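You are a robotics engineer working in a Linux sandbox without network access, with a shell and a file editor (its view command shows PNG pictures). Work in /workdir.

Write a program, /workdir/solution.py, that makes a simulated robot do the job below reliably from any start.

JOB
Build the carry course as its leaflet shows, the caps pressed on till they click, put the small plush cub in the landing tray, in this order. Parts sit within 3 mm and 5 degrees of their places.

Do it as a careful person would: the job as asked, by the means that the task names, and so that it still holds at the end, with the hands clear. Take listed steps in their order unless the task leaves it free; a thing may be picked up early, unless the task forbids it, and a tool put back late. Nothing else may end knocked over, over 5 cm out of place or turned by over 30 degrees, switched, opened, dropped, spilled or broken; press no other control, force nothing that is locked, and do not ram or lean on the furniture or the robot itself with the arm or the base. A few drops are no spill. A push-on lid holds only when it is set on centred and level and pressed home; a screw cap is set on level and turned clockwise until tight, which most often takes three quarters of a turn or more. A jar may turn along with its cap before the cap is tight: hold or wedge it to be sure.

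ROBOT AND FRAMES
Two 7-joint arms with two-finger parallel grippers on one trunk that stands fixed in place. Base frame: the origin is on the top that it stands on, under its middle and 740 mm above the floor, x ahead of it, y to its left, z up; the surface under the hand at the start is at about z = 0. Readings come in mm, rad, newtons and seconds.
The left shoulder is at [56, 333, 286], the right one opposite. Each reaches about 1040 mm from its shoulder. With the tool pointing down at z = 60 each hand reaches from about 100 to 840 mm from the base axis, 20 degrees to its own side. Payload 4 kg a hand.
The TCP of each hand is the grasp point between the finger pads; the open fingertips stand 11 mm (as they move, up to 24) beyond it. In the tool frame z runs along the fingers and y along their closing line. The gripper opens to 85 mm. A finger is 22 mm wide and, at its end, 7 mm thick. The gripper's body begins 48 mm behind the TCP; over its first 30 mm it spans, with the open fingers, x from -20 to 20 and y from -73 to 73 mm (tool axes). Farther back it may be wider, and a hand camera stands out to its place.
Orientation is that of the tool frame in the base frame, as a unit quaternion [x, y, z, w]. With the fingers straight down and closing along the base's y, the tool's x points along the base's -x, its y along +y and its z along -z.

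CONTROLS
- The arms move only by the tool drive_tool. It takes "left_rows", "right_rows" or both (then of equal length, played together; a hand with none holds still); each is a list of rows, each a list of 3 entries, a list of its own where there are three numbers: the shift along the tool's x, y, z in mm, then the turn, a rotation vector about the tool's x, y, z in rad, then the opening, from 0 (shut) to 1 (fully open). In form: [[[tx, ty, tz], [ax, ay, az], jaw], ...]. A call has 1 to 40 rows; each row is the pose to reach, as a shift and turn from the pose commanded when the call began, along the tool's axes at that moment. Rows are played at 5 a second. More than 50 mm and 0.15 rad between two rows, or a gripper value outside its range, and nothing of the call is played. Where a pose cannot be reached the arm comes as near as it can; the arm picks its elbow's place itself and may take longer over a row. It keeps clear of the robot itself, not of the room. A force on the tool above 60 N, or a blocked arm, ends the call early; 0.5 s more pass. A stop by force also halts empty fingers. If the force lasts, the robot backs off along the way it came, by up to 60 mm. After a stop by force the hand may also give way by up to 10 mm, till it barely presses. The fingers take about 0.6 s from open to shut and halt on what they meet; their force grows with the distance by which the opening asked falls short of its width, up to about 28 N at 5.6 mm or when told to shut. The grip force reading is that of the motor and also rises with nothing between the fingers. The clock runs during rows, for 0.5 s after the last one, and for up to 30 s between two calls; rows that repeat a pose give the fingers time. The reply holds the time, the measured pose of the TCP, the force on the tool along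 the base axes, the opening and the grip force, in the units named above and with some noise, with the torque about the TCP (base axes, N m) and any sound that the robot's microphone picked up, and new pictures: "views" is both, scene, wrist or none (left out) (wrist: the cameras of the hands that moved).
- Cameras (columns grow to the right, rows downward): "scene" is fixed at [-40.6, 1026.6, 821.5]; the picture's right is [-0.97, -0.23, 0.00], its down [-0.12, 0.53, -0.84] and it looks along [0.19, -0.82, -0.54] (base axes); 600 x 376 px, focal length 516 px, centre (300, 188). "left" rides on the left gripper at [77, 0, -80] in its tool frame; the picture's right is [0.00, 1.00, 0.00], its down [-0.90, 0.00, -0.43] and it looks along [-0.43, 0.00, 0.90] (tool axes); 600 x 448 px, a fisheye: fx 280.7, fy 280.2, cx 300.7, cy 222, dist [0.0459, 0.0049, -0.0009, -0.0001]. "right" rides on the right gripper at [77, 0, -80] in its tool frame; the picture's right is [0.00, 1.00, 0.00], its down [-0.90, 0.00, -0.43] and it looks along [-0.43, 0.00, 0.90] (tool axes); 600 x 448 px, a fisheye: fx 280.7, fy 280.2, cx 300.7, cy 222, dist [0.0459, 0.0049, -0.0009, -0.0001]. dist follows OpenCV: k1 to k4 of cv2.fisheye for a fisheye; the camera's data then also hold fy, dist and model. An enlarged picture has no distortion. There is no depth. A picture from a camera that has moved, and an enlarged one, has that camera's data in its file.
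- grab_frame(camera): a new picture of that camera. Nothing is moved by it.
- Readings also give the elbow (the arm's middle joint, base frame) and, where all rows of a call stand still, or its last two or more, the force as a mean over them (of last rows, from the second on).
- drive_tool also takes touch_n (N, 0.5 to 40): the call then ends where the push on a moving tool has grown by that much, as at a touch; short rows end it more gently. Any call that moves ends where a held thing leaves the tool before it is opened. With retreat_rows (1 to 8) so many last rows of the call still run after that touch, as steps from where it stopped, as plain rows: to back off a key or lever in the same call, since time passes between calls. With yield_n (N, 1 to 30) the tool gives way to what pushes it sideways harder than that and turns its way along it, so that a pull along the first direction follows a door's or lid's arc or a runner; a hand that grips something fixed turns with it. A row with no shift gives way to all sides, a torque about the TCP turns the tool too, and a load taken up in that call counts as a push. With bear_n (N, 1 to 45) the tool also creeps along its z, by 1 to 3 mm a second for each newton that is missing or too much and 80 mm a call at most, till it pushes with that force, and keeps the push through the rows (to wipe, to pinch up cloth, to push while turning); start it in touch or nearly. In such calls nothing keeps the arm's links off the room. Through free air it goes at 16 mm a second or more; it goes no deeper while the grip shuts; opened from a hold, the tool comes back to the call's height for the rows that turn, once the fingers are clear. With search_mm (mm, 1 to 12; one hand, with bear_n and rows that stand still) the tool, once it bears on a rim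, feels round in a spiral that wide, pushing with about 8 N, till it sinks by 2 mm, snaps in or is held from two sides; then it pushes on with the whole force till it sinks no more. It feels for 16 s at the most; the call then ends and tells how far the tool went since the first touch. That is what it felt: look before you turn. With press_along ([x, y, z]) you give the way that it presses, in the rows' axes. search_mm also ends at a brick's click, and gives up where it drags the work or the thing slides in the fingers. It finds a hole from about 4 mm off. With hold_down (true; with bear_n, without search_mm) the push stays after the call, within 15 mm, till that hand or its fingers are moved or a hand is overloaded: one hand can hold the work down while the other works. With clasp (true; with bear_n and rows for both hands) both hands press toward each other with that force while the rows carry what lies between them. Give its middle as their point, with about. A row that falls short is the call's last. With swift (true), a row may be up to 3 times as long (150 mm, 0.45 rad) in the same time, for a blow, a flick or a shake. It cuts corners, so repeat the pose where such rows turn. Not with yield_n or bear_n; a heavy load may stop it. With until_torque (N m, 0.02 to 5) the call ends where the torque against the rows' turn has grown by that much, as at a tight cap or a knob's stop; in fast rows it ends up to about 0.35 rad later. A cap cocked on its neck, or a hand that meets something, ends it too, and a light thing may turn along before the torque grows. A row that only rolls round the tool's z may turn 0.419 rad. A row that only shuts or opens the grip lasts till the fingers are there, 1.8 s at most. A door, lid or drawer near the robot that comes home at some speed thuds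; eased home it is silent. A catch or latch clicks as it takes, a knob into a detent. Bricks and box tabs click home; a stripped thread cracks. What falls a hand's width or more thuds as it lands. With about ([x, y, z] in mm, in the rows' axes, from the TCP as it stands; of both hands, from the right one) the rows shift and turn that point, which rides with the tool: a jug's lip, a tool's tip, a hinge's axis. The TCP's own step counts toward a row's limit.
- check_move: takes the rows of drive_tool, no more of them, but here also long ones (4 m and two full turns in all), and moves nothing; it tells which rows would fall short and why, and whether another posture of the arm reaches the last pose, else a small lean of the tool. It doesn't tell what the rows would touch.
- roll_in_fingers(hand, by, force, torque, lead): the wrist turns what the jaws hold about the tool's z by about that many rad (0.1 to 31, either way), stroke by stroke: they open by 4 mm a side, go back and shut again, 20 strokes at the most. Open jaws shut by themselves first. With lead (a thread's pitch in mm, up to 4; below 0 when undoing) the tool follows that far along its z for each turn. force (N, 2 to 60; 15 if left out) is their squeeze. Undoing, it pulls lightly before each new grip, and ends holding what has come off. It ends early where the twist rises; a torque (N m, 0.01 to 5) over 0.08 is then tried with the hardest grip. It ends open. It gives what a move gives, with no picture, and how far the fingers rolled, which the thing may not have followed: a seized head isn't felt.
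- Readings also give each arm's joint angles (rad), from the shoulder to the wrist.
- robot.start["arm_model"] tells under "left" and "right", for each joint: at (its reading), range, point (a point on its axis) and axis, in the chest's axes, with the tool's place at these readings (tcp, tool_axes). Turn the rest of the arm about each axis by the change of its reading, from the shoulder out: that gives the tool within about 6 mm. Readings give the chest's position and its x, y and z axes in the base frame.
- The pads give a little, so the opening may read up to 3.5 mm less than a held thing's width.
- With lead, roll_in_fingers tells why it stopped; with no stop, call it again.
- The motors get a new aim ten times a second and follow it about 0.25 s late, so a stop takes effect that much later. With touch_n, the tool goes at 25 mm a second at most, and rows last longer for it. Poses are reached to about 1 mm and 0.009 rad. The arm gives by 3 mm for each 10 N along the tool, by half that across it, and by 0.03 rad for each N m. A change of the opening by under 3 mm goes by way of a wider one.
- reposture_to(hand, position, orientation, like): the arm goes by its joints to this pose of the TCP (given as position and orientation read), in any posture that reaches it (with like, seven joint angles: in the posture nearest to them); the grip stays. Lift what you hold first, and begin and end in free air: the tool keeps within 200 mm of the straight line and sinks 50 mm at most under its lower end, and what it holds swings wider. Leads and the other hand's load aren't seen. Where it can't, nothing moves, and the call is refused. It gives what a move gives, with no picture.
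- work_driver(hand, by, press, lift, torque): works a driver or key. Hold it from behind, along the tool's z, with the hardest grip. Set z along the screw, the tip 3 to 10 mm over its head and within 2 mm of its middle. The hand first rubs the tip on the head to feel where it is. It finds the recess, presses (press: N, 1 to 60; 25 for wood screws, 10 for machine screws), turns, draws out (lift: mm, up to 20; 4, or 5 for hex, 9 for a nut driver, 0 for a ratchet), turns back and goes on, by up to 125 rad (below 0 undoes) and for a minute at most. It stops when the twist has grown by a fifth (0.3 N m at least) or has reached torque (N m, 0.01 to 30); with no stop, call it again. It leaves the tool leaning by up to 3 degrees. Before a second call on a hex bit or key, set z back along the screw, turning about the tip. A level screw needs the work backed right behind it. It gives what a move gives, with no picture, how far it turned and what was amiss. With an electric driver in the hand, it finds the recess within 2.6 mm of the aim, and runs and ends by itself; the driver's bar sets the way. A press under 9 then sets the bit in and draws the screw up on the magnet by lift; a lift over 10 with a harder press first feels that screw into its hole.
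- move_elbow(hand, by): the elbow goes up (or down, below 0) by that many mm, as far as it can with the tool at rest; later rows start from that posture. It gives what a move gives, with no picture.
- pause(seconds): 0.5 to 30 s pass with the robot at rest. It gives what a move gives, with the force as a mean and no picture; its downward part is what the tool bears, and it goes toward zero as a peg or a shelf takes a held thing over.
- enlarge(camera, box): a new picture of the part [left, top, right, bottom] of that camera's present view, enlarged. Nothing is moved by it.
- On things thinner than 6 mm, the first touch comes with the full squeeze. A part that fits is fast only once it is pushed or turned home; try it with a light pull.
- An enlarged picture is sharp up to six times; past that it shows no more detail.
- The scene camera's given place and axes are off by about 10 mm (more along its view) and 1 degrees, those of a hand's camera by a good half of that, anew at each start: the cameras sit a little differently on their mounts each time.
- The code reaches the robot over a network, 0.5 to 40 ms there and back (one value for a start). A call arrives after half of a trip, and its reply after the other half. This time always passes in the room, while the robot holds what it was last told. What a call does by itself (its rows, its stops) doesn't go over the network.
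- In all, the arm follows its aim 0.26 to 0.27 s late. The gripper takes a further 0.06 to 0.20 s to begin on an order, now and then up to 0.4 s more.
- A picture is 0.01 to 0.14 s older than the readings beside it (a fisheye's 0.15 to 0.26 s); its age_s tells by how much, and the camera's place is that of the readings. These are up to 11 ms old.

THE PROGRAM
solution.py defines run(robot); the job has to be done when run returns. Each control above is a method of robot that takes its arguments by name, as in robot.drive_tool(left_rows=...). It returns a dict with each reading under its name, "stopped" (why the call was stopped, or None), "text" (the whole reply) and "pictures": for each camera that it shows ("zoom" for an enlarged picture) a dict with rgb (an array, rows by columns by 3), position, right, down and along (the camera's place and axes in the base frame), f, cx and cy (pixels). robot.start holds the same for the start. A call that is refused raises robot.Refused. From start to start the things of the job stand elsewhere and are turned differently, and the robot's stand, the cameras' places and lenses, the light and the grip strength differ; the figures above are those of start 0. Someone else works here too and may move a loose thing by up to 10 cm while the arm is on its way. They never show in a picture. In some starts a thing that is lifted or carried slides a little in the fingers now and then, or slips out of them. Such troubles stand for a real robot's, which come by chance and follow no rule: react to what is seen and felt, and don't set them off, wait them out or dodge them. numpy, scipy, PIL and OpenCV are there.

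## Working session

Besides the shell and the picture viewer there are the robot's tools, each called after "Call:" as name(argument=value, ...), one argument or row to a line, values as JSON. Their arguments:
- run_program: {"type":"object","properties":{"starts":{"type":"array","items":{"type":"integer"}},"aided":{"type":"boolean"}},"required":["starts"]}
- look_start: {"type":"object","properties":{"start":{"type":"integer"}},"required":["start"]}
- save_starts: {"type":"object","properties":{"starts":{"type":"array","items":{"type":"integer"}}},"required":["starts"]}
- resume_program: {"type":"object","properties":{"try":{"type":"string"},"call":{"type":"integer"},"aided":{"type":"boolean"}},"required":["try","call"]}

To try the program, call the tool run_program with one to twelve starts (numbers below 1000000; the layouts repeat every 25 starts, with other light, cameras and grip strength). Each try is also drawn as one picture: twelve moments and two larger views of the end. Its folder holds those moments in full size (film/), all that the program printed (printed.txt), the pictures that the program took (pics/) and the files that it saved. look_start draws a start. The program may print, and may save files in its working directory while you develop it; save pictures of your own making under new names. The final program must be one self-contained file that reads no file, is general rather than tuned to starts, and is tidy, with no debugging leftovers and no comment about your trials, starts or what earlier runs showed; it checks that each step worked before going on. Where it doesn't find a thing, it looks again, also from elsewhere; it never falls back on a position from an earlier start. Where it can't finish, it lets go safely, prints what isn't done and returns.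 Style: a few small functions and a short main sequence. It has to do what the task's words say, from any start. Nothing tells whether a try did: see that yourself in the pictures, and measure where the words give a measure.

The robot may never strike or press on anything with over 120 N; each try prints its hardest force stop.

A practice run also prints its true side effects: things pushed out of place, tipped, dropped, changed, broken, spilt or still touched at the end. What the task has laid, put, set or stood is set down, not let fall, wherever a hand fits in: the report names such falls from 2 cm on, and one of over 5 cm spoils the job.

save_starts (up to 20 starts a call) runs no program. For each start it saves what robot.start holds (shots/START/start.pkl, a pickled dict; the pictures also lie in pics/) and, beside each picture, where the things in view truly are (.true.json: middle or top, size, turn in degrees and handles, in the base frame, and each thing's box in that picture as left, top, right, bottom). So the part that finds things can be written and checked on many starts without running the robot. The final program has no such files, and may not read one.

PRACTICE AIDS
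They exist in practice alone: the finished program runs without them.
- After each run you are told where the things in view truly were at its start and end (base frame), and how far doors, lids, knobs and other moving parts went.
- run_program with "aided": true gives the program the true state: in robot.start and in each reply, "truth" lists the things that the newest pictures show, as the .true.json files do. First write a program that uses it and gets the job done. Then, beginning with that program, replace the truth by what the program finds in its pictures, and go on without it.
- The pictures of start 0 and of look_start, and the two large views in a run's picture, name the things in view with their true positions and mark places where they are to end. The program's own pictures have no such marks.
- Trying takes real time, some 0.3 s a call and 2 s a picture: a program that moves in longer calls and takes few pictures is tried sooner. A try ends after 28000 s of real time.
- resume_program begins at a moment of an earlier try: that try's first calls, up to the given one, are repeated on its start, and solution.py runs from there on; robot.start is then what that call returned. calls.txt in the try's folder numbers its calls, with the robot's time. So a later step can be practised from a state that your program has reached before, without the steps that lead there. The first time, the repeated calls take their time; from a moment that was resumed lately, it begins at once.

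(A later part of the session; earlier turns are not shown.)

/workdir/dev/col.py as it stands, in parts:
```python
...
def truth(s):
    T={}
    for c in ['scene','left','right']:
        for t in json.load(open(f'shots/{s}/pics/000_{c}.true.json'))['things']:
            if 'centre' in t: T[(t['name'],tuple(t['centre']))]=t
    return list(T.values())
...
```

View /workdir/start0/pics/000_scene.png

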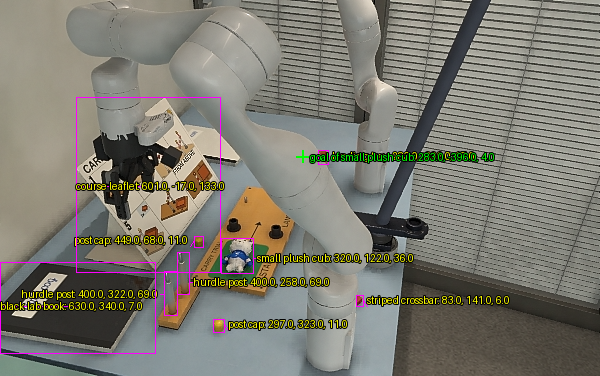

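View /workdir/start0/pics/000_right.png

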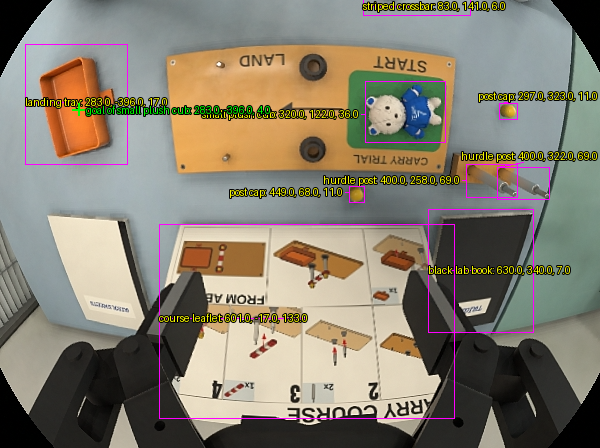

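```bash
cd /workdir && ls runs/005_start0 runs/006_start9 && python3 - <<'E'
import sys; sys.path.insert(0,'dev')
from col import truth
for s in range(20):
    T=truth(s)
    print(s, '; '.join(f"{t['name'][:12]} {t['centre'][:3]} {t.get('yaw','')}" for t in T if any(k in t['name'] for k in ('cap','bar','tray','leaflet','cub'))))
print([ (t['name'],t['centre'],t.get('size')) for t in truth(0)])
E
python3 -c "
import pickle
d=pickle.load(open('/workdir/shots/0/start.pkl','rb'))
print(d.keys()); print(d['arm_model']); print(d['text'][:1500])
print({k:v for k,v in d['pictures']['left'].items() if k!='rgb'})
print({k:v for k,v in d['pictures']['scene'].items() if k!='rgb'})
"
```

```text
runs/005_start0:
calls.txt
film
film.png
log.pkl
pics
printed.txt
solution.py

runs/006_start9:
calls.txt
film
film.png
pics
printed.txt
solution.py
0 striped cros [83.0, 141.0, 6.0] -121.0; landing tray [283.0, -396.0, 17.0] -175.0; post cap [297.0, 323.0, 11.0] -62.0; post cap [449.0, 68.0, 11.0] 142.0; small plush  [320.0, 122.0, 36.0] ; course leafl [601.0, -17.0, 133.0] -91.0
1 striped cros [274.0, 296.0, 6.0] 71.0; landing tray [302.0, -408.0, 17.0] -43.0; post cap [328.0, 365.0, 11.0] 172.0; post cap [464.0, 101.0, 11.0] -85.0; small plush  [320.0, 122.0, 36.0] ; course leafl [613.0, -22.0, 133.0] -91.0
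2 striped cros [67.0, 163.0, 6.0] 151.0; landing tray [356.0, -364.0, 17.0] -113.0; post cap [443.0, 108.0, 11.0] 143.0; post cap [243.0, 402.0, 11.0] 64.0; small plush  [320.0, 122.0, 36.0] ; course leafl [598.0, -18.0, 133.0] -93.0
3 striped cros [191.0, 366.0, 6.0] 132.0; landing tray [258.0, -345.0, 17.0] 22.0; post cap [337.0, 372.0, 11.0] 62.0; post cap [44.0, 110.0, 11.0] 164.0; small plush  [220.0, 122.0, 36.0] ; course leafl [542.0, -23.0, 133.0] -81.0
4 striped cros [257.0, 326.0, 6.0] 88.0; landing tray [300.0, -400.0, 17.0] 81.0; post cap [449.0, 292.0, 11.0] -12.0; post cap [402.0, 386.0, 11.0] 167.0; small plush  [320.0, 122.0, 36.0] ; course leafl [612.0, -20.0, 133.0] -88.0
5 striped cros [285.0, 349.0, 6.0] 16.0; landing tray [259.0, -415.0, 17.0] 9.0; post cap [83.0, 182.0, 11.0] 63.0; post cap [154.0, 363.0, 11.0] 167.0; small plush  [320.0, 122.0, 36.0] ; course leafl [532.0, -41.0, 133.0] -90.0
6 striped cros [230.0, 329.0, 6.0] -174.0; landing tray [282.0, -353.0, 17.0] -170.0; post cap [324.0, 256.0, 11.0] 72.0; post cap [361.0, 401.0, 11.0] -53.0; small plush  [320.0, 122.0, 36.0] ; course leafl [578.0, -33.0, 133.0] -97.0
7 striped cros [312.0, 361.0, 6.0] -10.0; landing tray [317.0, -364.0, 17.0] 70.0; post cap [450.0, 242.0, 11.0] -94.0; post cap [443.0, 97.0, 11.0] -65.0; small plush  [320.0, 122.0, 36.0] ; course leafl [638.0, -68.0, 133.0] -92.0
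8 striped cros [216.0, 320.0, 6.0] -162.0; landing tray [353.0, -361.0, 17.0] 62.0; post cap [343.0, 258.0, 11.0] 18.0; post cap [300.0, 307.0, 11.0] -125.0; small plush  [320.0, 122.0, 36.0] ; course leafl [599.0, -30.0, 133.0] -89.0
9 striped cros [343.0, 286.0, 6.0] 174.0; landing tray [253.0, -417.0, 17.0] -17.0; post cap [390.0, 98.0, 11.0] -23.0; post cap [-21.0, 306.0, 11.0] -90.0; small plush  [220.0, 122.0, 36.0] ; course leafl [527.0, -64.0, 133.0] -90.0
10 striped cros [135.0, 209.0, 6.0] -167.0; landing tray [358.0, -404.0, 17.0] -98.0; post cap [177.0, -11.0, 11.0] -143.0; post cap [483.0, 97.0, 11.0] -32.0; small plush  [320.0, 122.0, 36.0] ; course leafl [639.0, -51.0, 133.0] -98.0
11 striped cros [325.0, 306.0, 6.0] -173.0; landing tray [340.0, -381.0, 17.0] 150.0; post cap [398.0, 220.0, 12.0] 143.0; post cap [466.0, -28.0, 11.0] -55.0; small plush  [320.0, 122.0, 36.0] ; course leafl [639.0, -47.0, 133.0] -84.0
12 striped cros [210.0, 343.0, 6.0] 27.0; landing tray [351.0, -377.0, 17.0] 162.0; post cap [104.0, 143.0, 11.0] -42.0; post cap [440.0, 154.0, 11.0] -42.0; small plush  [320.0, 122.0, 36.0] ; course leafl [645.0, -45.0, 133.0] -92.0
13 striped cros [335.0, 357.0, 6.0] -175.0; landing tray [262.0, -352.0, 17.0] 15.0; post cap [206.0, 327.0, 11.0] 40.0; post cap [425.0, 204.0, 11.0] -123.0; small plush  [320.0, 122.0, 36.0] ; course leafl [579.0, -30.0, 133.0] -92.0
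14 striped cros [228.0, 282.0, 6.0] -102.0; landing tray [263.0, -372.0, 17.0] -163.0; post cap [282.0, 428.0, 11.0] -136.0; post cap [199.0, -33.0, 11.0] -9.0; small plush  [320.0, 122.0, 36.0] ; course leafl [619.0, -44.0, 133.0] -82.0
15 striped cros [232.0, 345.0, 6.0] -89.0; landing tray [225.0, -381.0, 17.0] -91.0; post cap [171.0, 158.0, 11.0] -156.0; post cap [194.0, 56.0, 11.0] -30.0; small plush  [320.0, 122.0, 36.0] ; course leafl [634.0, -50.0, 133.0] -109.0
16 striped cros [71.0, 182.0, 6.0] 109.0; landing tray [239.0, -394.0, 17.0] 81.0; post cap [194.0, -38.0, 11.0] -23.0; post cap [231.0, 341.0, 11.0] 39.0; small plush  [320.0, 122.0, 36.0] ; course leafl [570.0, -58.0, 133.0] -103.0
17 striped cros [190.0, 332.0, 6.0] 130.0; landing tray [229.0, -362.0, 17.0] -29.0; post cap [393.0, 428.0, 11.0] -41.0; post cap [437.0, 344.0, 11.0] -78.0; small plush  [320.0, 122.0, 36.0] ; course leafl [585.0, -78.0, 133.0] -83.0
18 striped cros [459.0, 119.0, 6.0] -13.0; landing tray [291.0, -368.0, 17.0] 138.0; post cap [317.0, 317.0, 11.0] -6.0; post cap [159.0, 294.0, 11.0] -57.0; small plush  [320.0, 122.0, 36.0] ; course leafl [625.0, -43.0, 133.0] -96.0
19 striped cros [268.0, 324.0, 6.0] 59.0; landing tray [358.0, -379.0, 17.0] 19.0; post cap [440.0, 377.0, 11.0] 19.0; post cap [96.0, 11.0, 11.0] -3.0; small plush  [320.0, 122.0, 36.0] ; course leafl [572.0, -55.0, 133.0] -89.0
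[('hurdle post', [400.0, 322.0, 69.0], [16.0, 16.0, 130.0]), ('hurdle post', [400.0, 258.0, 69.0], [16.0, 16.0, 130.0]), ('striped crossbar', [83.0, 141.0, 6.0], [22.0, 150.0, 12.0]), ('landing tray', [283.0, -396.0, 17.0], [150.0, 157.0, 34.0]), ('post cap', [297.0, 323.0, 11.0], [21.0, 21.0, 22.0]), ('post cap', [449.0, 68.0, 11.0], [21.0, 21.0, 22.0]), ('small plush cub', [320.0, 122.0, 36.0], None), ('course leaflet', [601.0, -17.0, 133.0], [420.0, 193.0, 265.0]), ('black lab book', [630.0, 340.0, 7.0], [210.0, 290.0, 14.0])]
dict_keys(['stopped', 'text', 'time', 'left_position', 'left_orientation', 'left_force', 'left_ft_torque', 'left_finger_gap', 'left_grasp_force', 'left_joint angles', 'left_elbow', 'right_position', 'right_orientation', 'right_force', 'right_ft_torque', 'right_finger_gap', 'right_grasp_force', 'right_joint angles', 'right_elbow', 'chest position', 'chest axes', 'pictures', 'arm_model'])
{'left': {'at': [-0.9917, 0.54908, -1.52961, 1.64934, 0.5517, 1.48091, 2.55638], 'range': [[-3.05433, 3.05433], [-2.19911, 2.19911], [-3.05433, 3.05433], [0.03491, 2.53073], [-3.05433, 3.05433], [-2.04204, 2.04204], [-3.05433, 3.05433]], 'point': [[60.0, 330.0, -128.3], [55.5, 332.9, 0.0], [110.3, 428.3, 179.5], [167.6, 515.5, 362.3], [337.9, 396.2, 347.2], [425.8, 337.8, 337.8], [426.0, 337.6, 170.3]], 'axis': [[0.0, 0.0, -1.0], [-0.837, 0.5472, 0.0], [0.2856, 0.4368, 0.853], [0.4319, 0.7359, -0.5215], [0.8305, -0.55, -0.0884], [0.5522, 0.8337, 0.0008], [0.0015, -0.0001, -1.0]], 'slides': [False, False, False, False, False, False, False], 'tcp': [426.2, 337.6, 28.3], 'tool_axes': [[-1.0, -0.0003, -0.0015], [-0.0003, 1.0, -0.0001], [0.0015, -0.0001, -1.0]]}, 'right': {'at': [0.78103, 0.32306, 0.00052, 1.35926, -0.00017, 1.4591, 2.36073], 'range': [[-3.05433, 3.05433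], [-2.19911, 2.19911], [-3.05433, 3.05433], [0.03491, 2.53073], [-3.05433, 3.05433], [-2.04204, 2.04204], [-3.05433, 3.05433]], 'point': [[60.0, -330.0, -128.3], [63.8, -333.8, 0.0], [115.7, -291.3, 199.5], [158.6, -239.8, 399.0], [301.3, -89.5, 375.8], [376.0, -15.3, 364.1], [375.9, -15.2, 196.6]], 'axis': [[0.0, 0.0, 1.0], [-0.704, 0.7102, 0.0], [-0.2254, -0.2235, -0.9483], [-0.7037, 0.7105, -0.0002], [-0.7061, -0.6993, 0.1113], [-0.7036, 0.7106, 0.0001], [0.0, -0.0001, 1.0]], 'slides': [False, False, False, False, False, False, False], 'tcp': [375.9, -15.1, 54.6], 'tool_axes': [[-1.0, 0.0004, 0.0], [0.0004, 1.0, 0.0001], [0.0, 0.0001, -1.0]]}}
time: 0.0
left_position: [426.6, 337.4, 314.2]
left_orientation: [0.0, 1.0, 0.0, 0.001]
left_force: [0.3, -0.3, -0.9]
left_ft_torque: [-0.03, -0.01, 0.01]
left_finger_gap: 85.3
left_grasp_force: 0.2
left_joint angles: [-0.991, 0.55, -1.529, 1.649, 0.552, 1.482, 2.557]
left_elbow: [166.9, 516.6, 648.3]
right_position: [375.9, -15.3, 340.5]
right_orientation: [0.0, 1.0, 0.0, 0.0]
right_force: [0.1, -0.3, 0.2]
right_ft_torque: [-0.03, 0.0, 0.02]
right_finger_gap: 85.2
right_grasp_force: 0.1
right_joint angles: [0.782, 0.323, 0.0, 1.36, 0.0, 1.459, 2.361]
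right_elbow: [160.6, -241.9, 687.4]
chest position: [-0.1, -0.1, 285.9]
chest axes: [[1.0, -0.0004, 0.0], [0.0004, 1.0, 0.0], [0.0, 0.0, 1.0]]
{'position': array([349.2, 338. , 393.7]), 'right': array([ 1.e-04,  1.e+00, -4.e-04]), 'down': array([9.017e-01, 1.000e-04, 4.324e-01]), 'along': array([ 4.324e-01, -4.000e-04, -9.017e-01]), 'f': 280.7, 'cx': 300.7, 'cy': 222.0, 'fy': 280.2, 'dist': array([ 0.0459,  0.0049, -0.0009, -0.0001]), 'model': 'fisheye', 'age_s': 0.207}
{'position': array([ -40.6, 1026.6,  821.5]), 'right': array([-0.9741, -0.2263,  0.    ]), 'down': array([-0.1224,  0.5272, -0.8409]), 'along': array([ 0.1903, -0.8191, -0.5412]), 'f': 516.5, 'cx': 300.0, 'cy': 188.0, 'age_s': 0.013}
```

```bash
cd /workdir && cat dev/x3.py; cat runs/006_start9/printed.txt | cut -c1-400; ls runs/006_start9/pics; cat dev/core.py | head -80
```

```text
def run(robot):
    L,R=Arm(robot,'left'),Arm(robot,'right')
    R.move(down([330,-450,330],0)); 
    L.move(down([400,330,330],0)); L.move(down([220,0,200],0),hold=4)
    def err(a,T): 
        D=a.pose[:3,3]-T[:3,3]; w=Rotation.from_matrix(a.pose[:3,:3]@T[:3,:3].T).as_rotvec(); return f'{D.round(1)}{(w*1000).round()}'
    T=L.aim
    for i in range(8):
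        T=up(T,-3); L.move(T,hold=3); print('down',err(L,T))
    for i in range(8):
        T=frame((0.3,0,0))@T; L.move(T,hold=3); print('x',err(L,T))
    for i in range(3):
        T=up(T,-10); L.move(T,touch_n=3,hold=3); print('touch',err(L,T),L.last['time'])
    for i in range(8):
        T=up(T,-2); L.move(frame(-0.7*(L.pose[:3,3]-up(T,2)[:3,3])*[1,1,0])@up(L.aim,-2),hold=3); print('servo',err(L,T))
    L.move(down([200,100,250],0),jaw=0.25,hold=3)
    r=robot.grab_frame(camera='scene')['pictures']['scene']
    for yaw in (0,90):
        L.move(down([200,100,250],yaw),hold=3)
        uv=View(r,np.zeros(7)).project(np.array([200,100,330.])); 
        z=robot.enlarge(camera='scene',box=[int(v) for v in (uv[0]-90,max(0,uv[1]-90),uv[0]+90,uv[1]+90)])
    L.move(down([300,330,300],0))
    def chk(a,Ts,tag): print(tag,robot.check_move(**{a.h+'_rows':[[*[v.tolist() for v in step(a.aim,T)],0.45] for T in Ts]})['text'])
    c=np.array([-21,306,28.]); 
    for name,azs in (('in',np.linspace(0,-163,7)),('out',np.linspace(0,197,7))):
      for rel,tilt in ((0,-40),(180,40),(0,-50)):
        Ts=[down([60+250*np.cos(np.radians(a)),330+250*np.sin(np.radians(a)),300],a+rel*min(1,i/3),tilt*i/6) for i,a in enumerate(azs)]
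        G=down(c,-163+rel,tilt); Ts+=[G@frame((0,0,-150)),G@frame((0,0,-70)),G]
        chk(L,Ts,f'{name} {rel} {tilt}')
down [-0.5 -0.1 -0.5][ 0. -2.  0.]
down [-0.4 -0.2  0.5][ 0. -2.  0.]
down [-0.2 -0.   0.1][ 0. -2.  0.]
down [ 0.  -0.3 -0.1][ 0. -2.  0.]
down [-0.7  0.3 -0.1][ 0. -2.  0.]
down [-0.4  0.1  0.1][ 0. -2.  0.]
down [-0.1 -0.1  0.2][ 0. -2.  0.]
down [-0.1 -0.1  0. ][ 0. -2.  0.]
x [-0.4 -0.1  0. ][ 0. -2.  0.]
x [0.2 0.6 0.2][ 0. -2.  0.]
x [-0.1  0.6  0.2][ 0. -2.  0.]
x [-0.1  0.2  0.1][ 0. -2.  0.]
x [-0.4  0.3  0.2][ 0. -2.  0.]
x [-0.1 -0.4  0.1][ 0. -2.  0.]
x [0.3 0.3 0.3][ 0. -2.  0.]
x [-0.   0.3  0.2][ 0. -2.  0.]
touch [-0.1  0.2  1. ][ 0. -2.  0.] 33.5
touch [-0.1  0.3  0.6][ 0. -2.  0.] 35.0
touch [-0.   0.9  0.9][ 0. -2.  0.] 36.5
servo [-0.2 -0.5  1. ][ 0. -2.  0.]
servo [-0.5 -0.2  0.2][ 0. -2.  0.]
servo [0.3 0.3 0.1][ 0. -2.  0.]
servo [0.5 0.4 0.1][ 0. -2.  0.]
servo [-0.3 -0.2  0.3][ 0. -2.  0.]
servo [-0.4 -0.5  0. ][ 0. -2.  0.]
servo [ 0.4 -0.1  0.5][ 0. -2.  0.]
servo [0.7 0.  0.4][ 0. -2.  0.]
in 0 -40 left hand would fall short: row 4, 5, 6, 7, 8, 9, 10 (row 4: joint 1 at its end (1 is at the shoulder); short by 64.0 mm and 0.262 rad; another posture of the arm reaches the last pose)
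in 180 40 left hand would fall short: row 5, 6, 7, 8, 9, 10 (row 5: the arm would meet the robot's body; short by 29.0 mm and 0.122 rad; another posture of the arm reaches the last pose)
in 0 -50 left hand would fall short: row 4, 5, 6, 7, 8, 9, 10 (row 4: joint 1 at its end (1 is at the shoulder); short by 86.0 mm and 0.367 rad; another posture of the arm reaches the last pose)
out 0 -40 left hand would fall short: row 7 (row 7: joint 6, 7 at its end (1 is at the shoulder); short by 113.0 mm and 4.538 rad; another posture of the arm reaches the last pose)
out 180 40 left hand would fall short: row 3, 4, 5, 6, 7, 8, 9, 10 (row 3: joint 6, 7 at its end (1 is at the shoulder); short by 73.0 mm and 2.356 rad; another posture of the arm reaches the last pose)
out 0 -50 left hand would fall short: row 7 (row 7: joint 6, 7 at its end (1 is at the shoulder); short by 115.0 mm and 4.677 rad; another posture of the arm reaches the last pose)
000_left.json
000_left.png
000_right.json
000_right.png
000_scene.json
000_scene.png
040_scene.json
040_scene.png
042_zoom.json
042_zoom.png
045_zoom.json
045_zoom.png
import cv2
import numpy as np
from scipy.ndimage import gaussian_filter1d, map_coordinates
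from scipy.optimize import least_squares
from scipy.spatial.transform import Rotation, Slerp
from numpy.linalg import inv, norm

def frame(p=(0, 0, 0), turn=(0, 0, 0)):
    T = np.eye(4)
    T[:3, :3] = Rotation.from_rotvec(turn).as_matrix()
    T[:3, 3] = p
    return T

def apply(T, points):
    return np.asarray(points, float) @ T[:3, :3].T + T[:3, 3]

class View:
    def __init__(self, picture, lens):
        self.data, self.lens = picture, lens
        axes = np.array([picture[k] for k in ("right", "down", "along")]).T
        self.given = frame(picture["position"], Rotation.from_matrix(axes).as_rotvec())
        self.rgb = cv2.GaussianBlur(picture["rgb"].astype(np.float32), (0, 0), 0.8)
    def camera(self):
        return self.given @ frame(self.lens[:3], self.lens[3:6])
    def project(self, points):
        d, q = self.data, apply(inv(self.camera()), points)
        r = np.hypot(q[..., 0], q[..., 1]) + 1e-9
        if "dist" in d:
            a = np.arctan2(r, q[..., 2])
            scale = a * np.polyval(np.r_[d["dist"][::-1], 1], a * a) / r
        else:
            scale = 1 / np.maximum(q[..., 2], 1e-3)
        focal = np.array([d["f"], d.get("fy", d["f"])]) * (1 + self.lens[6])
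        return q[..., :2] * scale[..., None] * focal + [d["cx"], d["cy"]]
    def colours(self, uv):
        uv=uv.astype(np.float32)
        return cv2.remap(self.rgb, uv[...,0], uv[...,1], cv2.INTER_LINEAR, borderValue=(np.nan,)*3)
```

View /workdir/runs/006_start9/film.png

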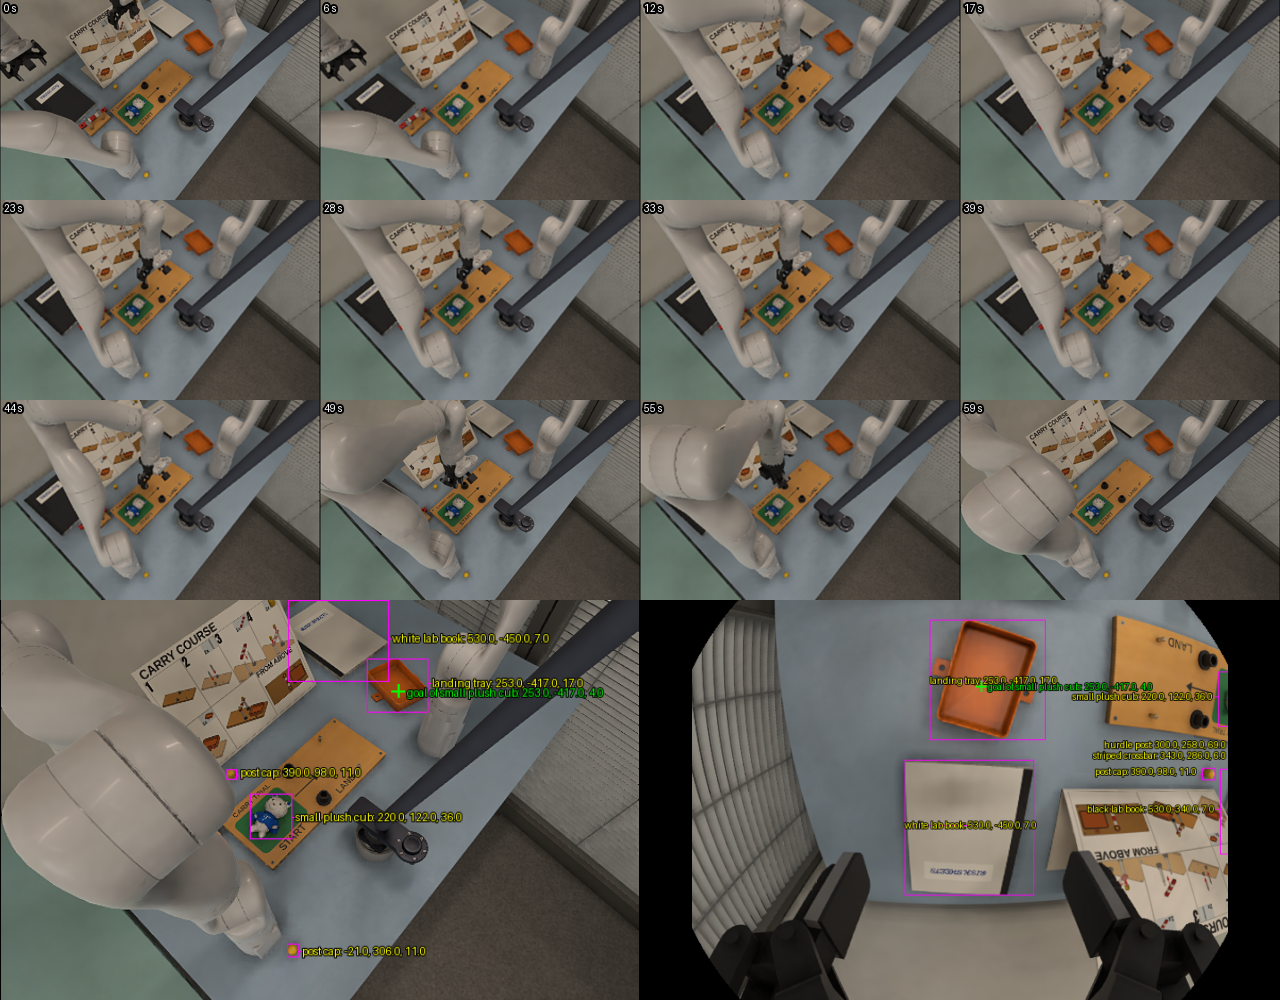

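```bash
cd /workdir && cat dev/x0.py; cut -c1-260 runs/005_start0/printed.txt | head -90; head -20 runs/005_start0/calls.txt | cut -c1-200; python3 - <<'E'
import pickle
for s in range(0,20,3):
    d=pickle.load(open(f'shots/{s}/start.pkl','rb'))
    print(s,d['left_position'],d['right_position'],d['left_joint angles'],d['right_joint angles'],d['chest position'])
E
```

```text
import numpy as np, pickle
from scipy.spatial.transform import Rotation as Rot
def down(yaw, tilt=0):
    return (Rot.from_euler('z',yaw,degrees=True)*Rot.from_euler('y',180-tilt,degrees=True)).as_matrix()
class H:
    def __init__(s,robot): s.r=robot; s.last=robot.start; s.log=[]
    def pose(s,h): return np.array(s.last[h+'_position']),Rot.from_quat(s.last[h+'_orientation']).as_matrix()
    def move(s,h,p,R,jaw=1,**kw):
        p0,R0=s.pose(h); t=R0.T@(np.array(p)-p0); w=Rot.from_matrix(R0.T@R).as_rotvec()
        n=int(max(np.linalg.norm(t)/40,np.linalg.norm(w)/0.12))+1
        rows=[[(t*i/n).tolist(),(w*i/n).tolist(),jaw] for i in range(1,n+1)]
        s.last=s.r.drive_tool(**{h+'_rows':rows},**kw)
        p1,R1=s.pose(h)
        print(h,'err',np.round(p1-p,1),np.round(Rot.from_matrix(R1@R.T).as_rotvec(),3),s.last['stopped'],s.last[h+'_joint angles'])
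    def pic(s,h,tag,box=None):
        r=s.r.enlarge(camera=h,box=box) if box else s.r.grab_frame(camera=h)
        pic=r['pictures']['zoom' if box else h]
        s.log.append(dict(tag=tag,hand=h,pic=pic,pos=s.last[h+'_position'],quat=s.last[h+'_orientation'],keys=list(r.keys())))
def run(robot):
    b=H(robot)
    b.move('right',[330,-330,300],down(0))
    b.pic('right','tray')
    b.move('right',[300,-396,120],down(0))
    b.pic('right','tray',[150,50,450,350])
    b.move('right',[300,-396,120],down(60))
    b.pic('right','tray',[150,50,450,350])
    b.move('right',[300,-396,120],down(-60))
    b.pic('right','tray',[150,50,450,350])
    b.move('right',[300,-396,250],down(0))
    b.move('left',[400,290,200],down(0))
    b.pic('left','posts',[200,120,400,320])
    b.move('left',[400,290,200],down(60))
    b.pic('left','posts',[200,120,400,320])
    b.move('left',[320,122,200],down(0))
    b.pic('left','cub',[200,80,400,280])
    for yaw in (0,-70,70):
        b.move('left',[320,0,150],down(yaw))
        b.pic('left','board')
        b.pic('left','board',[150,50,450,350])
    b.move('left',[260,0,70],down(0))
    b.pic('left','socket',[220,140,380,300])
    b.move('left',[260,-130,70],down(0))
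    b.pic('left','pin',[220,140,380,300])
    b.move('left',[260,0,150],down(0))
    b.move('left',[200,100,150],down(-60,-20))
    b.pic('left','bar')
    b.pic('left','bar',[150,50,450,350])
    pickle.dump(b.log,open('log.pkl','wb'))
    print(b.last['text'])
   exact 2.1/0.002 1.0/0.002 0.7/0.002 0.7/0.006 [-0.4  1.1 -0.1] [ 0.    -0.     0.002]
   exact 2.1/0.002 1.0/0.002 1.1/0.002 0.5/0.008 [ 0.6 -0.2  0.4] [ 0.    -0.     0.002]
 left 18.7 [400.6, 258.3, 100.3] F [0.1, -0.8, -0.5] T [0.01, 0.01, 0.01] gap 16.3 27.7 None {'truth': [{'name': 'hurdle post', 'centre': [400.0, 322.0, 69.0], 'size': [16.0, 16.0, 130.0], 'yaw': -90.0, 'tilt': 0, 'foot_top_z': [4.0, 134.0]}, {'name': 'hurdle 
 left 19.9 [400.4, 257.8, 139.6] F [0.2, 0.2, -0.6] T [-0.02, 0.0, 0.01] gap 16.3 28.1 None {'truth': [{'name': 'hurdle post', 'centre': [400.0, 322.0, 69.0], 'size': [16.0, 16.0, 130.0], 'yaw': -90.0, 'tilt': 0, 'foot_top_z': [4.0, 134.0]}, {'name': 'hurdle p
   exact 3.3/0.002 1.3/0.002 0.8/0.002 1.0/0.006 [-0.6 -0.5 -0.6] [ 0.    -0.     0.002]
 left 32.9 [378.1, -0.1, 112.3] F [0.1, 0.9, 0.2] T [0.04, 0.02, 0.01] gap 16.3 28.1 stopped in row 1 (left hand): the force on the tool changed by as much as was asked; the commanded pose now lies on the row's line, as far along as the tool got {'truth': [{'n
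 left 33.9 [378.1, -0.1, 112.2] F [-0.8, -0.4, 0.1] T [0.02, 0.02, -0.02] gap 42.9 0.1 None {'truth': [{'name': 'hurdle post', 'centre': [400.0, 322.0, 69.0], 'size': [16.0, 16.0, 130.0], 'yaw': -90.0, 'tilt': 0, 'foot_top_z': [4.0, 134.0]}, {'name': 'hurdle p
   exact 1.1/0.002 1.3/0.002 0.7/0.008 0.8/0.002 [0.4 0.4 0.3] [ 0.    -0.     0.002]
   exact 1.1/0.002 1.1/0.002 1.5/0.008 0.4/0.002 [0.3 0.1 0.3] [ 0.    -0.     0.002]
 left 50.8 [400.2, 321.8, 100.3] F [-0.6, 0.6, 0.7] T [0.02, 0.06, 0.0] gap 16.2 27.7 None {'truth': [{'name': 'hurdle post', 'centre': [401.0, 322.0, 69.0], 'size': [16.0, 16.0, 130.0], 'yaw': -90.0, 'tilt': 0, 'foot_top_z': [4.0, 134.0]}, {'name': 'hurdle po
 left 52.0 [399.4, 322.1, 140.5] F [0.0, 0.6, -1.2] T [-0.02, 0.02, 0.0] gap 16.2 27.2 None {'truth': [{'name': 'hurdle post', 'centre': [400.0, 322.0, 109.0], 'size': [16.0, 16.0, 130.0], 'yaw': -90.0, 'tilt': 0, 'foot_top_z': [44.0, 174.0]}, {'name': 'hurdle
   exact 3.4/0.002 1.4/0.002 1.0/0.008 0.9/0.003 [ 0.7 -1.1  0.4] [ 0.    -0.     0.002]
 left 63.9 [261.8, -0.1, 112.6] F [-0.9, 0.5, 1.0] T [0.02, -0.02, 0.0] gap 16.2 27.8 stopped in row 1 (left hand): the force on the tool changed by as much as was asked; the commanded pose now lies on the row's line, as far along as the tool got {'truth': [{'
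 left 65.1 [261.8, 0.0, 111.5] F [0.0, 0.1, -0.1] T [0.01, -0.01, 0.04] gap 42.7 0.0 None {'truth': [{'name': 'hurdle post', 'centre': [262.0, 0.0, 81.0], 'size': [16.0, 16.0, 130.0], 'yaw': -96.0, 'tilt': 0, 'foot_top_z': [16.0, 146.0]}, {'name': 'hurdle post
every row is in reach
   exact 1.3/0.004 1.0/0.004 1.0/0.005 1.1/0.005 [-0.9  0.5 -0.5] [ 0.005  0.005 -0.004]
   exact 3.0/0.004 0.8/0.003 0.4/0.003 0.4/0.005 [-0.1  0.9 -1.3] [-0.002  0.007  0.001]
 right 90.9 [82.3, 141.1, 24.3] F [1.2, 0.2, -0.1] T [-0.01, -0.02, -0.04] gap 22.1 27.5 None {'truth': [{'name': 'hurdle post', 'centre': [262.0, 0.0, 81.0], 'size': [16.0, 16.0, 130.0], 'yaw': -96.0, 'tilt': 0, 'foot_top_z': [16.0, 146.0]}, {'name': 'hurdle 
 right 92.2 [83.5, 139.3, 75.3] F [0.4, -0.7, -0.1] T [0.0, -0.02, -0.02] gap 22.1 28.4 None {'truth': [{'name': 'hurdle post', 'centre': [262.0, 0.0, 81.0], 'size': [16.0, 16.0, 130.0], 'yaw': -96.0, 'tilt': 0, 'foot_top_z': [16.0, 146.0]}, {'name': 'hurdle p
   exact 4.7/0.009 1.0/0.006 1.2/0.006 1.0/0.007 [ 0.6 -0.2  0.3] [ 0.004 -0.002  0.004]
 right 104.1 [322.1, -0.6, 145.6] F [0.5, -0.4, 0.5] T [-0.02, -0.05, -0.01] gap 22.1 27.8 stopped in row 1 (right hand): the force on the tool changed by as much as was asked; the commanded pose now lies on the row's line, as far along as the tool got {'truth
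 right 105.1 [322.2, -0.5, 146.7] F [-0.1, 0.5, -0.7] T [0.02, 0.0, 0.04] gap 42.7 0.1 None {'truth': [{'name': 'hurdle post', 'centre': [262.0, 0.0, 81.0], 'size': [16.0, 16.0, 130.0], 'yaw': -96.0, 'tilt': 0, 'foot_top_z': [16.0, 146.0]}, {'name': 'hurdle po
   exact 2.3/0.005 0.6/0.005 1.2/0.01 1.2/0.009 [-0.2 -0.6  0.2] [-0.     0.004  0.002]
   exact 2.6/0.003 1.0/0.004 0.4/0.005 1.2/0.004 [-0.7  0.5 -0.7] [-0.002 -0.003 -0.004]
 left 125.3 [296.2, 322.5, 28.3] F [0.2, -0.5, -0.3] T [0.03, -0.03, 0.0] gap 21.0 28.1 None {'truth': [{'name': 'hurdle post', 'centre': [262.0, 0.0, 81.0], 'size': [16.0, 16.0, 130.0], 'yaw': -96.0, 'tilt': 0, 'foot_top_z': [16.0, 146.0]}, {'name': 'hurdle p
 left 126.6 [298.3, 325.1, 80.4] F [-0.1, -0.4, -0.6] T [-0.03, -0.02, 0.01] gap 21.0 27.6 None {'truth': [{'name': 'hurdle post', 'centre': [262.0, 0.0, 81.0], 'size': [16.0, 16.0, 130.0], 'yaw': -96.0, 'tilt': 0, 'foot_top_z': [16.0, 146.0]}, {'name': 'hurdl
   exact 2.5/0.004 1.0/0.006 1.1/0.005 0.4/0.005 [-0.2 -0.1  0.4] [-0.006 -0.    -0.   ]
 left 138.4 [261.1, -0.3, 161.4] F [-0.1, 1.4, 0.1] T [0.07, 0.02, 0.01] gap 21.0 27.7 stopped in row 1 (left hand): the force on the tool changed by as much as was asked; the commanded pose now lies on the row's line, as far along as the tool got {'heard': 's
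 left 155.5 [262.9, -0.3, 159.8] F [-0.8, 1.3, 9.6] T [0.15, 0.05, -0.02] gap 21.0 27.9 None {'the left tool went since the first touch': [1.7, 0.6, -1.7], 'truth': [{'name': 'hurdle post', 'centre': [263.0, 0.0, 81.0], 'size': [16.0, 16.0, 130.0], 'yaw': -101
 left 157.0 [262.8, -0.5, 159.8] F [0.3, -0.4, 0.0] T [-0.01, 0.01, 0.0] gap 42.2 0.0 None {'truth': [{'name': 'hurdle post', 'centre': [262.0, 0.0, 81.0], 'size': [16.0, 16.0, 130.0], 'yaw': -101.0, 'tilt': 0, 'foot_top_z': [16.0, 146.0]}, {'name': 'hurdle po
   exact 4.4/0.012 1.9/0.003 0.7/0.003 1.2/0.003 [ 0.2 -0.1 -0.9] [ 0.008 -0.002  0.002]
   exact 5.3/0.015 2.1/0.005 1.4/0.005 0.4/0.003 [ 0.8 -0.1 -0.3] [-0.     0.002 -0.002]
 left 175.2 [449.8, 68.1, 28.6] F [-0.6, 1.0, 0.2] T [0.0, -0.02, -0.04] gap 20.8 27.5 None {'truth': [{'name': 'hurdle post', 'centre': [262.0, 0.0, 81.0], 'size': [16.0, 16.0, 130.0], 'yaw': -101.0, 'tilt': 0, 'foot_top_z': [16.0, 146.0]}, {'name': 'hurdle p
 left 176.5 [448.6, 71.5, 75.8] F [1.5, 0.3, 0.0] T [-0.02, -0.01, 0.01] gap 20.8 27.5 None {'truth': [{'name': 'hurdle post', 'centre': [262.0, 0.0, 81.0], 'size': [16.0, 16.0, 130.0], 'yaw': -101.0, 'tilt': 0, 'foot_top_z': [16.0, 146.0]}, {'name': 'hurdle p
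 left 177.9 [448.7, 74.6, 223.5] F [0.3, -1.0, -0.3] T [0.03, 0.0, -0.01] gap 20.8 27.9 None {'truth': [{'name': 'hurdle post', 'centre': [262.0, 0.0, 81.0], 'size': [16.0, 16.0, 130.0], 'yaw': -101.0, 'tilt': 0, 'foot_top_z': [16.0, 146.0]}, {'name': 'hurdle 
   exact 5.8/0.006 1.3/0.004 0.5/0.004 0.6/0.009 [ 0.2 -0.4  0.1] [ 0.002 -0.    -0.004]
 left 186.8 [377.0, -0.6, 162.2] F [-0.2, -0.5, 0.1] T [0.01, 0.01, 0.03] gap 20.8 27.9 stopped in row 1 (left hand): the force on the tool changed by as much as was asked; the commanded pose now lies on the row's line, as far along as the tool got {'heard': '
 left 204.0 [379.8, 0.4, 160.3] F [0.5, 0.7, 8.3] T [0.12, 0.06, 0.01] gap 20.8 27.8 None {'the left tool went since the first touch': [2.6, 0.5, -1.7], 'truth': [{'name': 'hurdle post', 'centre': [262.0, 0.0, 81.0], 'size': [16.0, 16.0, 130.0], 'yaw': -101.0,
 left 205.4 [379.6, 0.5, 160.3] F [0.2, -0.4, -0.4] T [-0.01, 0.03, -0.01] gap 42.7 0.1 None {'truth': [{'name': 'hurdle post', 'centre': [262.0, 0.0, 81.0], 'size': [16.0, 16.0, 130.0], 'yaw': -101.0, 'tilt': 0, 'foot_top_z': [16.0, 146.0]}, {'name': 'hurdle 
 left 209.5 [337.4, 449.0, 294.2] F [0.0, -0.1, 0.1] T [0.01, 0.0, -0.02] gap 42.7 0.1 None {'truth': [{'name': 'hurdle post', 'centre': [262.0, 0.0, 81.0], 'size': [16.0, 16.0, 130.0], 'yaw': -101.0, 'tilt': 0, 'foot_top_z': [16.0, 146.0]}, {'name': 'hurdle p
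   exact 4.0/0.003 0.6/0.003 0.6/0.003 1.3/0.003 [ 1.1 -0.6 -1.3] [-0.007  0.001 -0.001]
 right 220.2 [357.0, -390.7, 34.7] F [0.0, 1.0, 0.8] T [0.0, -0.08, 0.04] gap 2.8 23.4 None {'truth': [{'name': 'hurdle post', 'centre': [262.0, 0.0, 81.0], 'size': [16.0, 16.0, 130.0], 'yaw': -101.0, 'tilt': 0, 'foot_top_z': [16.0, 146.0]}, {'name': 'hurdle p
 right 221.9 [358.1, -387.4, 83.9] F [0.2, 1.0, -1.1] T [0.02, -0.08, -0.01] gap 2.8 23.2 None {'truth': [{'name': 'hurdle post', 'centre': [262.0, 0.0, 81.0], 'size': [16.0, 16.0, 130.0], 'yaw': -101.0, 'tilt': 0, 'foot_top_z': [16.0, 146.0]}, {'name': 'hurdl
 right 228.7 [324.9, -195.4, 75.7] F [0.3, 0.5, -1.0] T [-0.06, 0.0, 0.0] gap 2.8 23.5 None {'truth': [{'name': 'hurdle post', 'centre': [262.0, 0.0, 81.0], 'size': [16.0, 16.0, 130.0], 'yaw': -101.0, 'tilt': 0, 'foot_top_z': [16.0, 146.0]}, {'name': 'hurdle p
   exact 6.2/0.009 0.8/0.006 0.9/0.006 0.9/0.006 [-0.4  0.3 -0.8] [ 0.004  0.006 -0.004]
 right 234.7 [320.7, -197.8, 68.5] F [0.4, 0.1, -0.5] T [0.0, -0.06, 0.01] gap 2.8 23.8 stopped in row 1 (right hand): the force on the tool changed by as much as was asked; the commanded pose now lies on the row's line, as far along as the tool got {'truth': 
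 right 239.3 [321.0, -202.3, 56.2] F [-0.7, -0.9, 2.7] T [0.14, 0.03, 0.01] gap 3.2 23.1 stopped in row 4 (right hand): it sank and bears again, or is held from two sides; the commanded pose is now the measured one {'the right tool went since the first touch':
 right 240.4 [320.9, -201.9, 55.7] F [-1.2, -0.3, -0.3] T [0.02, 0.02, -0.02] gap 25.9 0.0 None {'truth': [{'name': 'hurdle post', 'centre': [262.0, 0.0, 81.0], 'size': [16.0, 16.0, 130.0], 'yaw': -101.0, 'tilt': 0, 'foot_top_z': [16.0, 146.0]}, {'name': 'hurd
 left 252.6 [323.9, 119.0, 45.1] F [-0.5, 0.3, -0.1] T [0.0, -0.01, -0.02] gap 84.8 0.0 None {'truth': [{'name': 'hurdle post', 'centre': [262.0, 0.0, 81.0], 'size': [16.0, 16.0, 130.0], 'yaw': -101.0, 'tilt': 0, 'foot_top_z': [16.0, 146.0]}, {'name': 'hurdle 
 left 255.4 [323.9, 119.0, 45.0] F [1.2, 0.8, 1.9] T [-0.02, 0.01, -0.01] gap 8.0 27.1 None {'truth': [{'name': 'hurdle post', 'centre': [262.0, 0.0, 81.0], 'size': [16.0, 16.0, 130.0], 'yaw': -101.0, 'tilt': 0, 'foot_top_z': [16.0, 146.0]}, {'name': 'hurdle p
 left 257.0 [322.6, 118.2, 104.7] F [-1.1, -0.4, -0.6] T [-0.03, -0.01, 0.0] gap 8.0 26.5 None {'truth': [{'name': 'hurdle post', 'centre': [262.0, 0.0, 81.0], 'size': [16.0, 16.0, 130.0], 'yaw': -101.0, 'tilt': 0, 'foot_top_z': [16.0, 146.0]}, {'name': 'hurdl
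 left 264.6 [318.5, -131.8, 64.7] F [-0.2, -0.3, 2.8] T [-0.01, 0.02, -0.03] gap 8.0 26.8 stopped in row 2 (left hand): the force on the tool changed by as much as was asked; the commanded pose now lies on the row's line, as far along as the tool got {'truth':
 left 265.7 [318.4, -131.0, 63.8] F [0.5, -0.1, -0.1] T [0.0, -0.03, 0.0] gap 68.0 0.0 None {'truth': [{'name': 'hurdle post', 'centre': [262.0, 0.0, 81.0], 'size': [16.0, 16.0, 130.0], 'yaw': -101.0, 'tilt': 0, 'foot_top_z': [16.0, 146.0]}, {'name': 'hurdle p
1 3.6 s drive_tool
2 5.0 s drive_tool
3 6.3 s drive_tool
4 7.5 s drive_tool
5 8.7 s drive_tool
6 9.8 s drive_tool
7 11.0 s drive_tool
8 11.0 s enlarge
9 12.4 s drive_tool
10 13.5 s drive_tool
11 14.7 s drive_tool
12 15.8 s drive_tool
13 17.0 s drive_tool
14 17.0 s enlarge
15 18.7 s drive_tool
16 19.9 s drive_tool
17 21.0 s drive_tool
18 23.8 s drive_tool
19 26.1 s drive_tool
20 27.3 s drive_tool
0 [426.6, 337.4, 314.2] [375.9, -15.3, 340.5] [-0.991, 0.55, -1.529, 1.649, 0.552, 1.482, 2.557] [0.782, 0.323, 0.0, 1.36, 0.0, 1.459, 2.361] [-0.1, -0.1, 285.9]
3 [397.5, 541.5, 308.3] [375.8, 17.1, 262.2] [-0.148, 0.236, 0.532, 1.613, -0.122, 1.328, -2.443] [0.827, 0.419, -0.005, 1.471, 0.002, 1.251, 2.309] [0.1, -0.0, 285.7]
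6 [418.8, 346.8, 338.9] [375.8, -19.1, 288.0] [2.025, -0.644, 1.356, 1.658, 0.628, 1.628, 2.463] [0.74, 0.342, -0.047, 1.503, 0.016, 1.297, 2.353] [0.1, -0.2, 285.8]
9 [483.6, 339.0, 311.6] [452.9, -80.2, 269.5] [-0.789, 0.581, -1.302, 1.485, 0.56, 1.496, 2.632] [0.998, 0.447, 0.667, 1.487, -0.284, 1.306, 2.836] [-0.1, -0.1, 285.6]
12 [412.8, 402.5, 340.0] [536.9, -83.5, 287.1] [0.543, 0.14, 0.876, 1.646, -0.11, 1.405, -2.794] [0.215, 0.62, -0.511, 1.133, 0.29, 1.457, 2.463] [-0.1, -0.0, 285.9]
15 [387.5, 381.3, 337.7] [374.3, -37.4, 342.7] [1.892, -0.733, 1.185, 1.731, 0.675, 1.7, 2.424] [0.663, 0.288, -0.115, 1.405, 0.033, 1.45, 2.363] [-0.0, -0.1, 285.9]
18 [436.8, 324.0, 303.5] [375.0, -29.8, 287.5] [-0.913, 0.546, -1.457, 1.648, 0.548, 1.445, 2.539] [0.677, 0.326, -0.112, 1.529, 0.037, 1.288, 2.347] [0.1, 0.1, 285.7]
```

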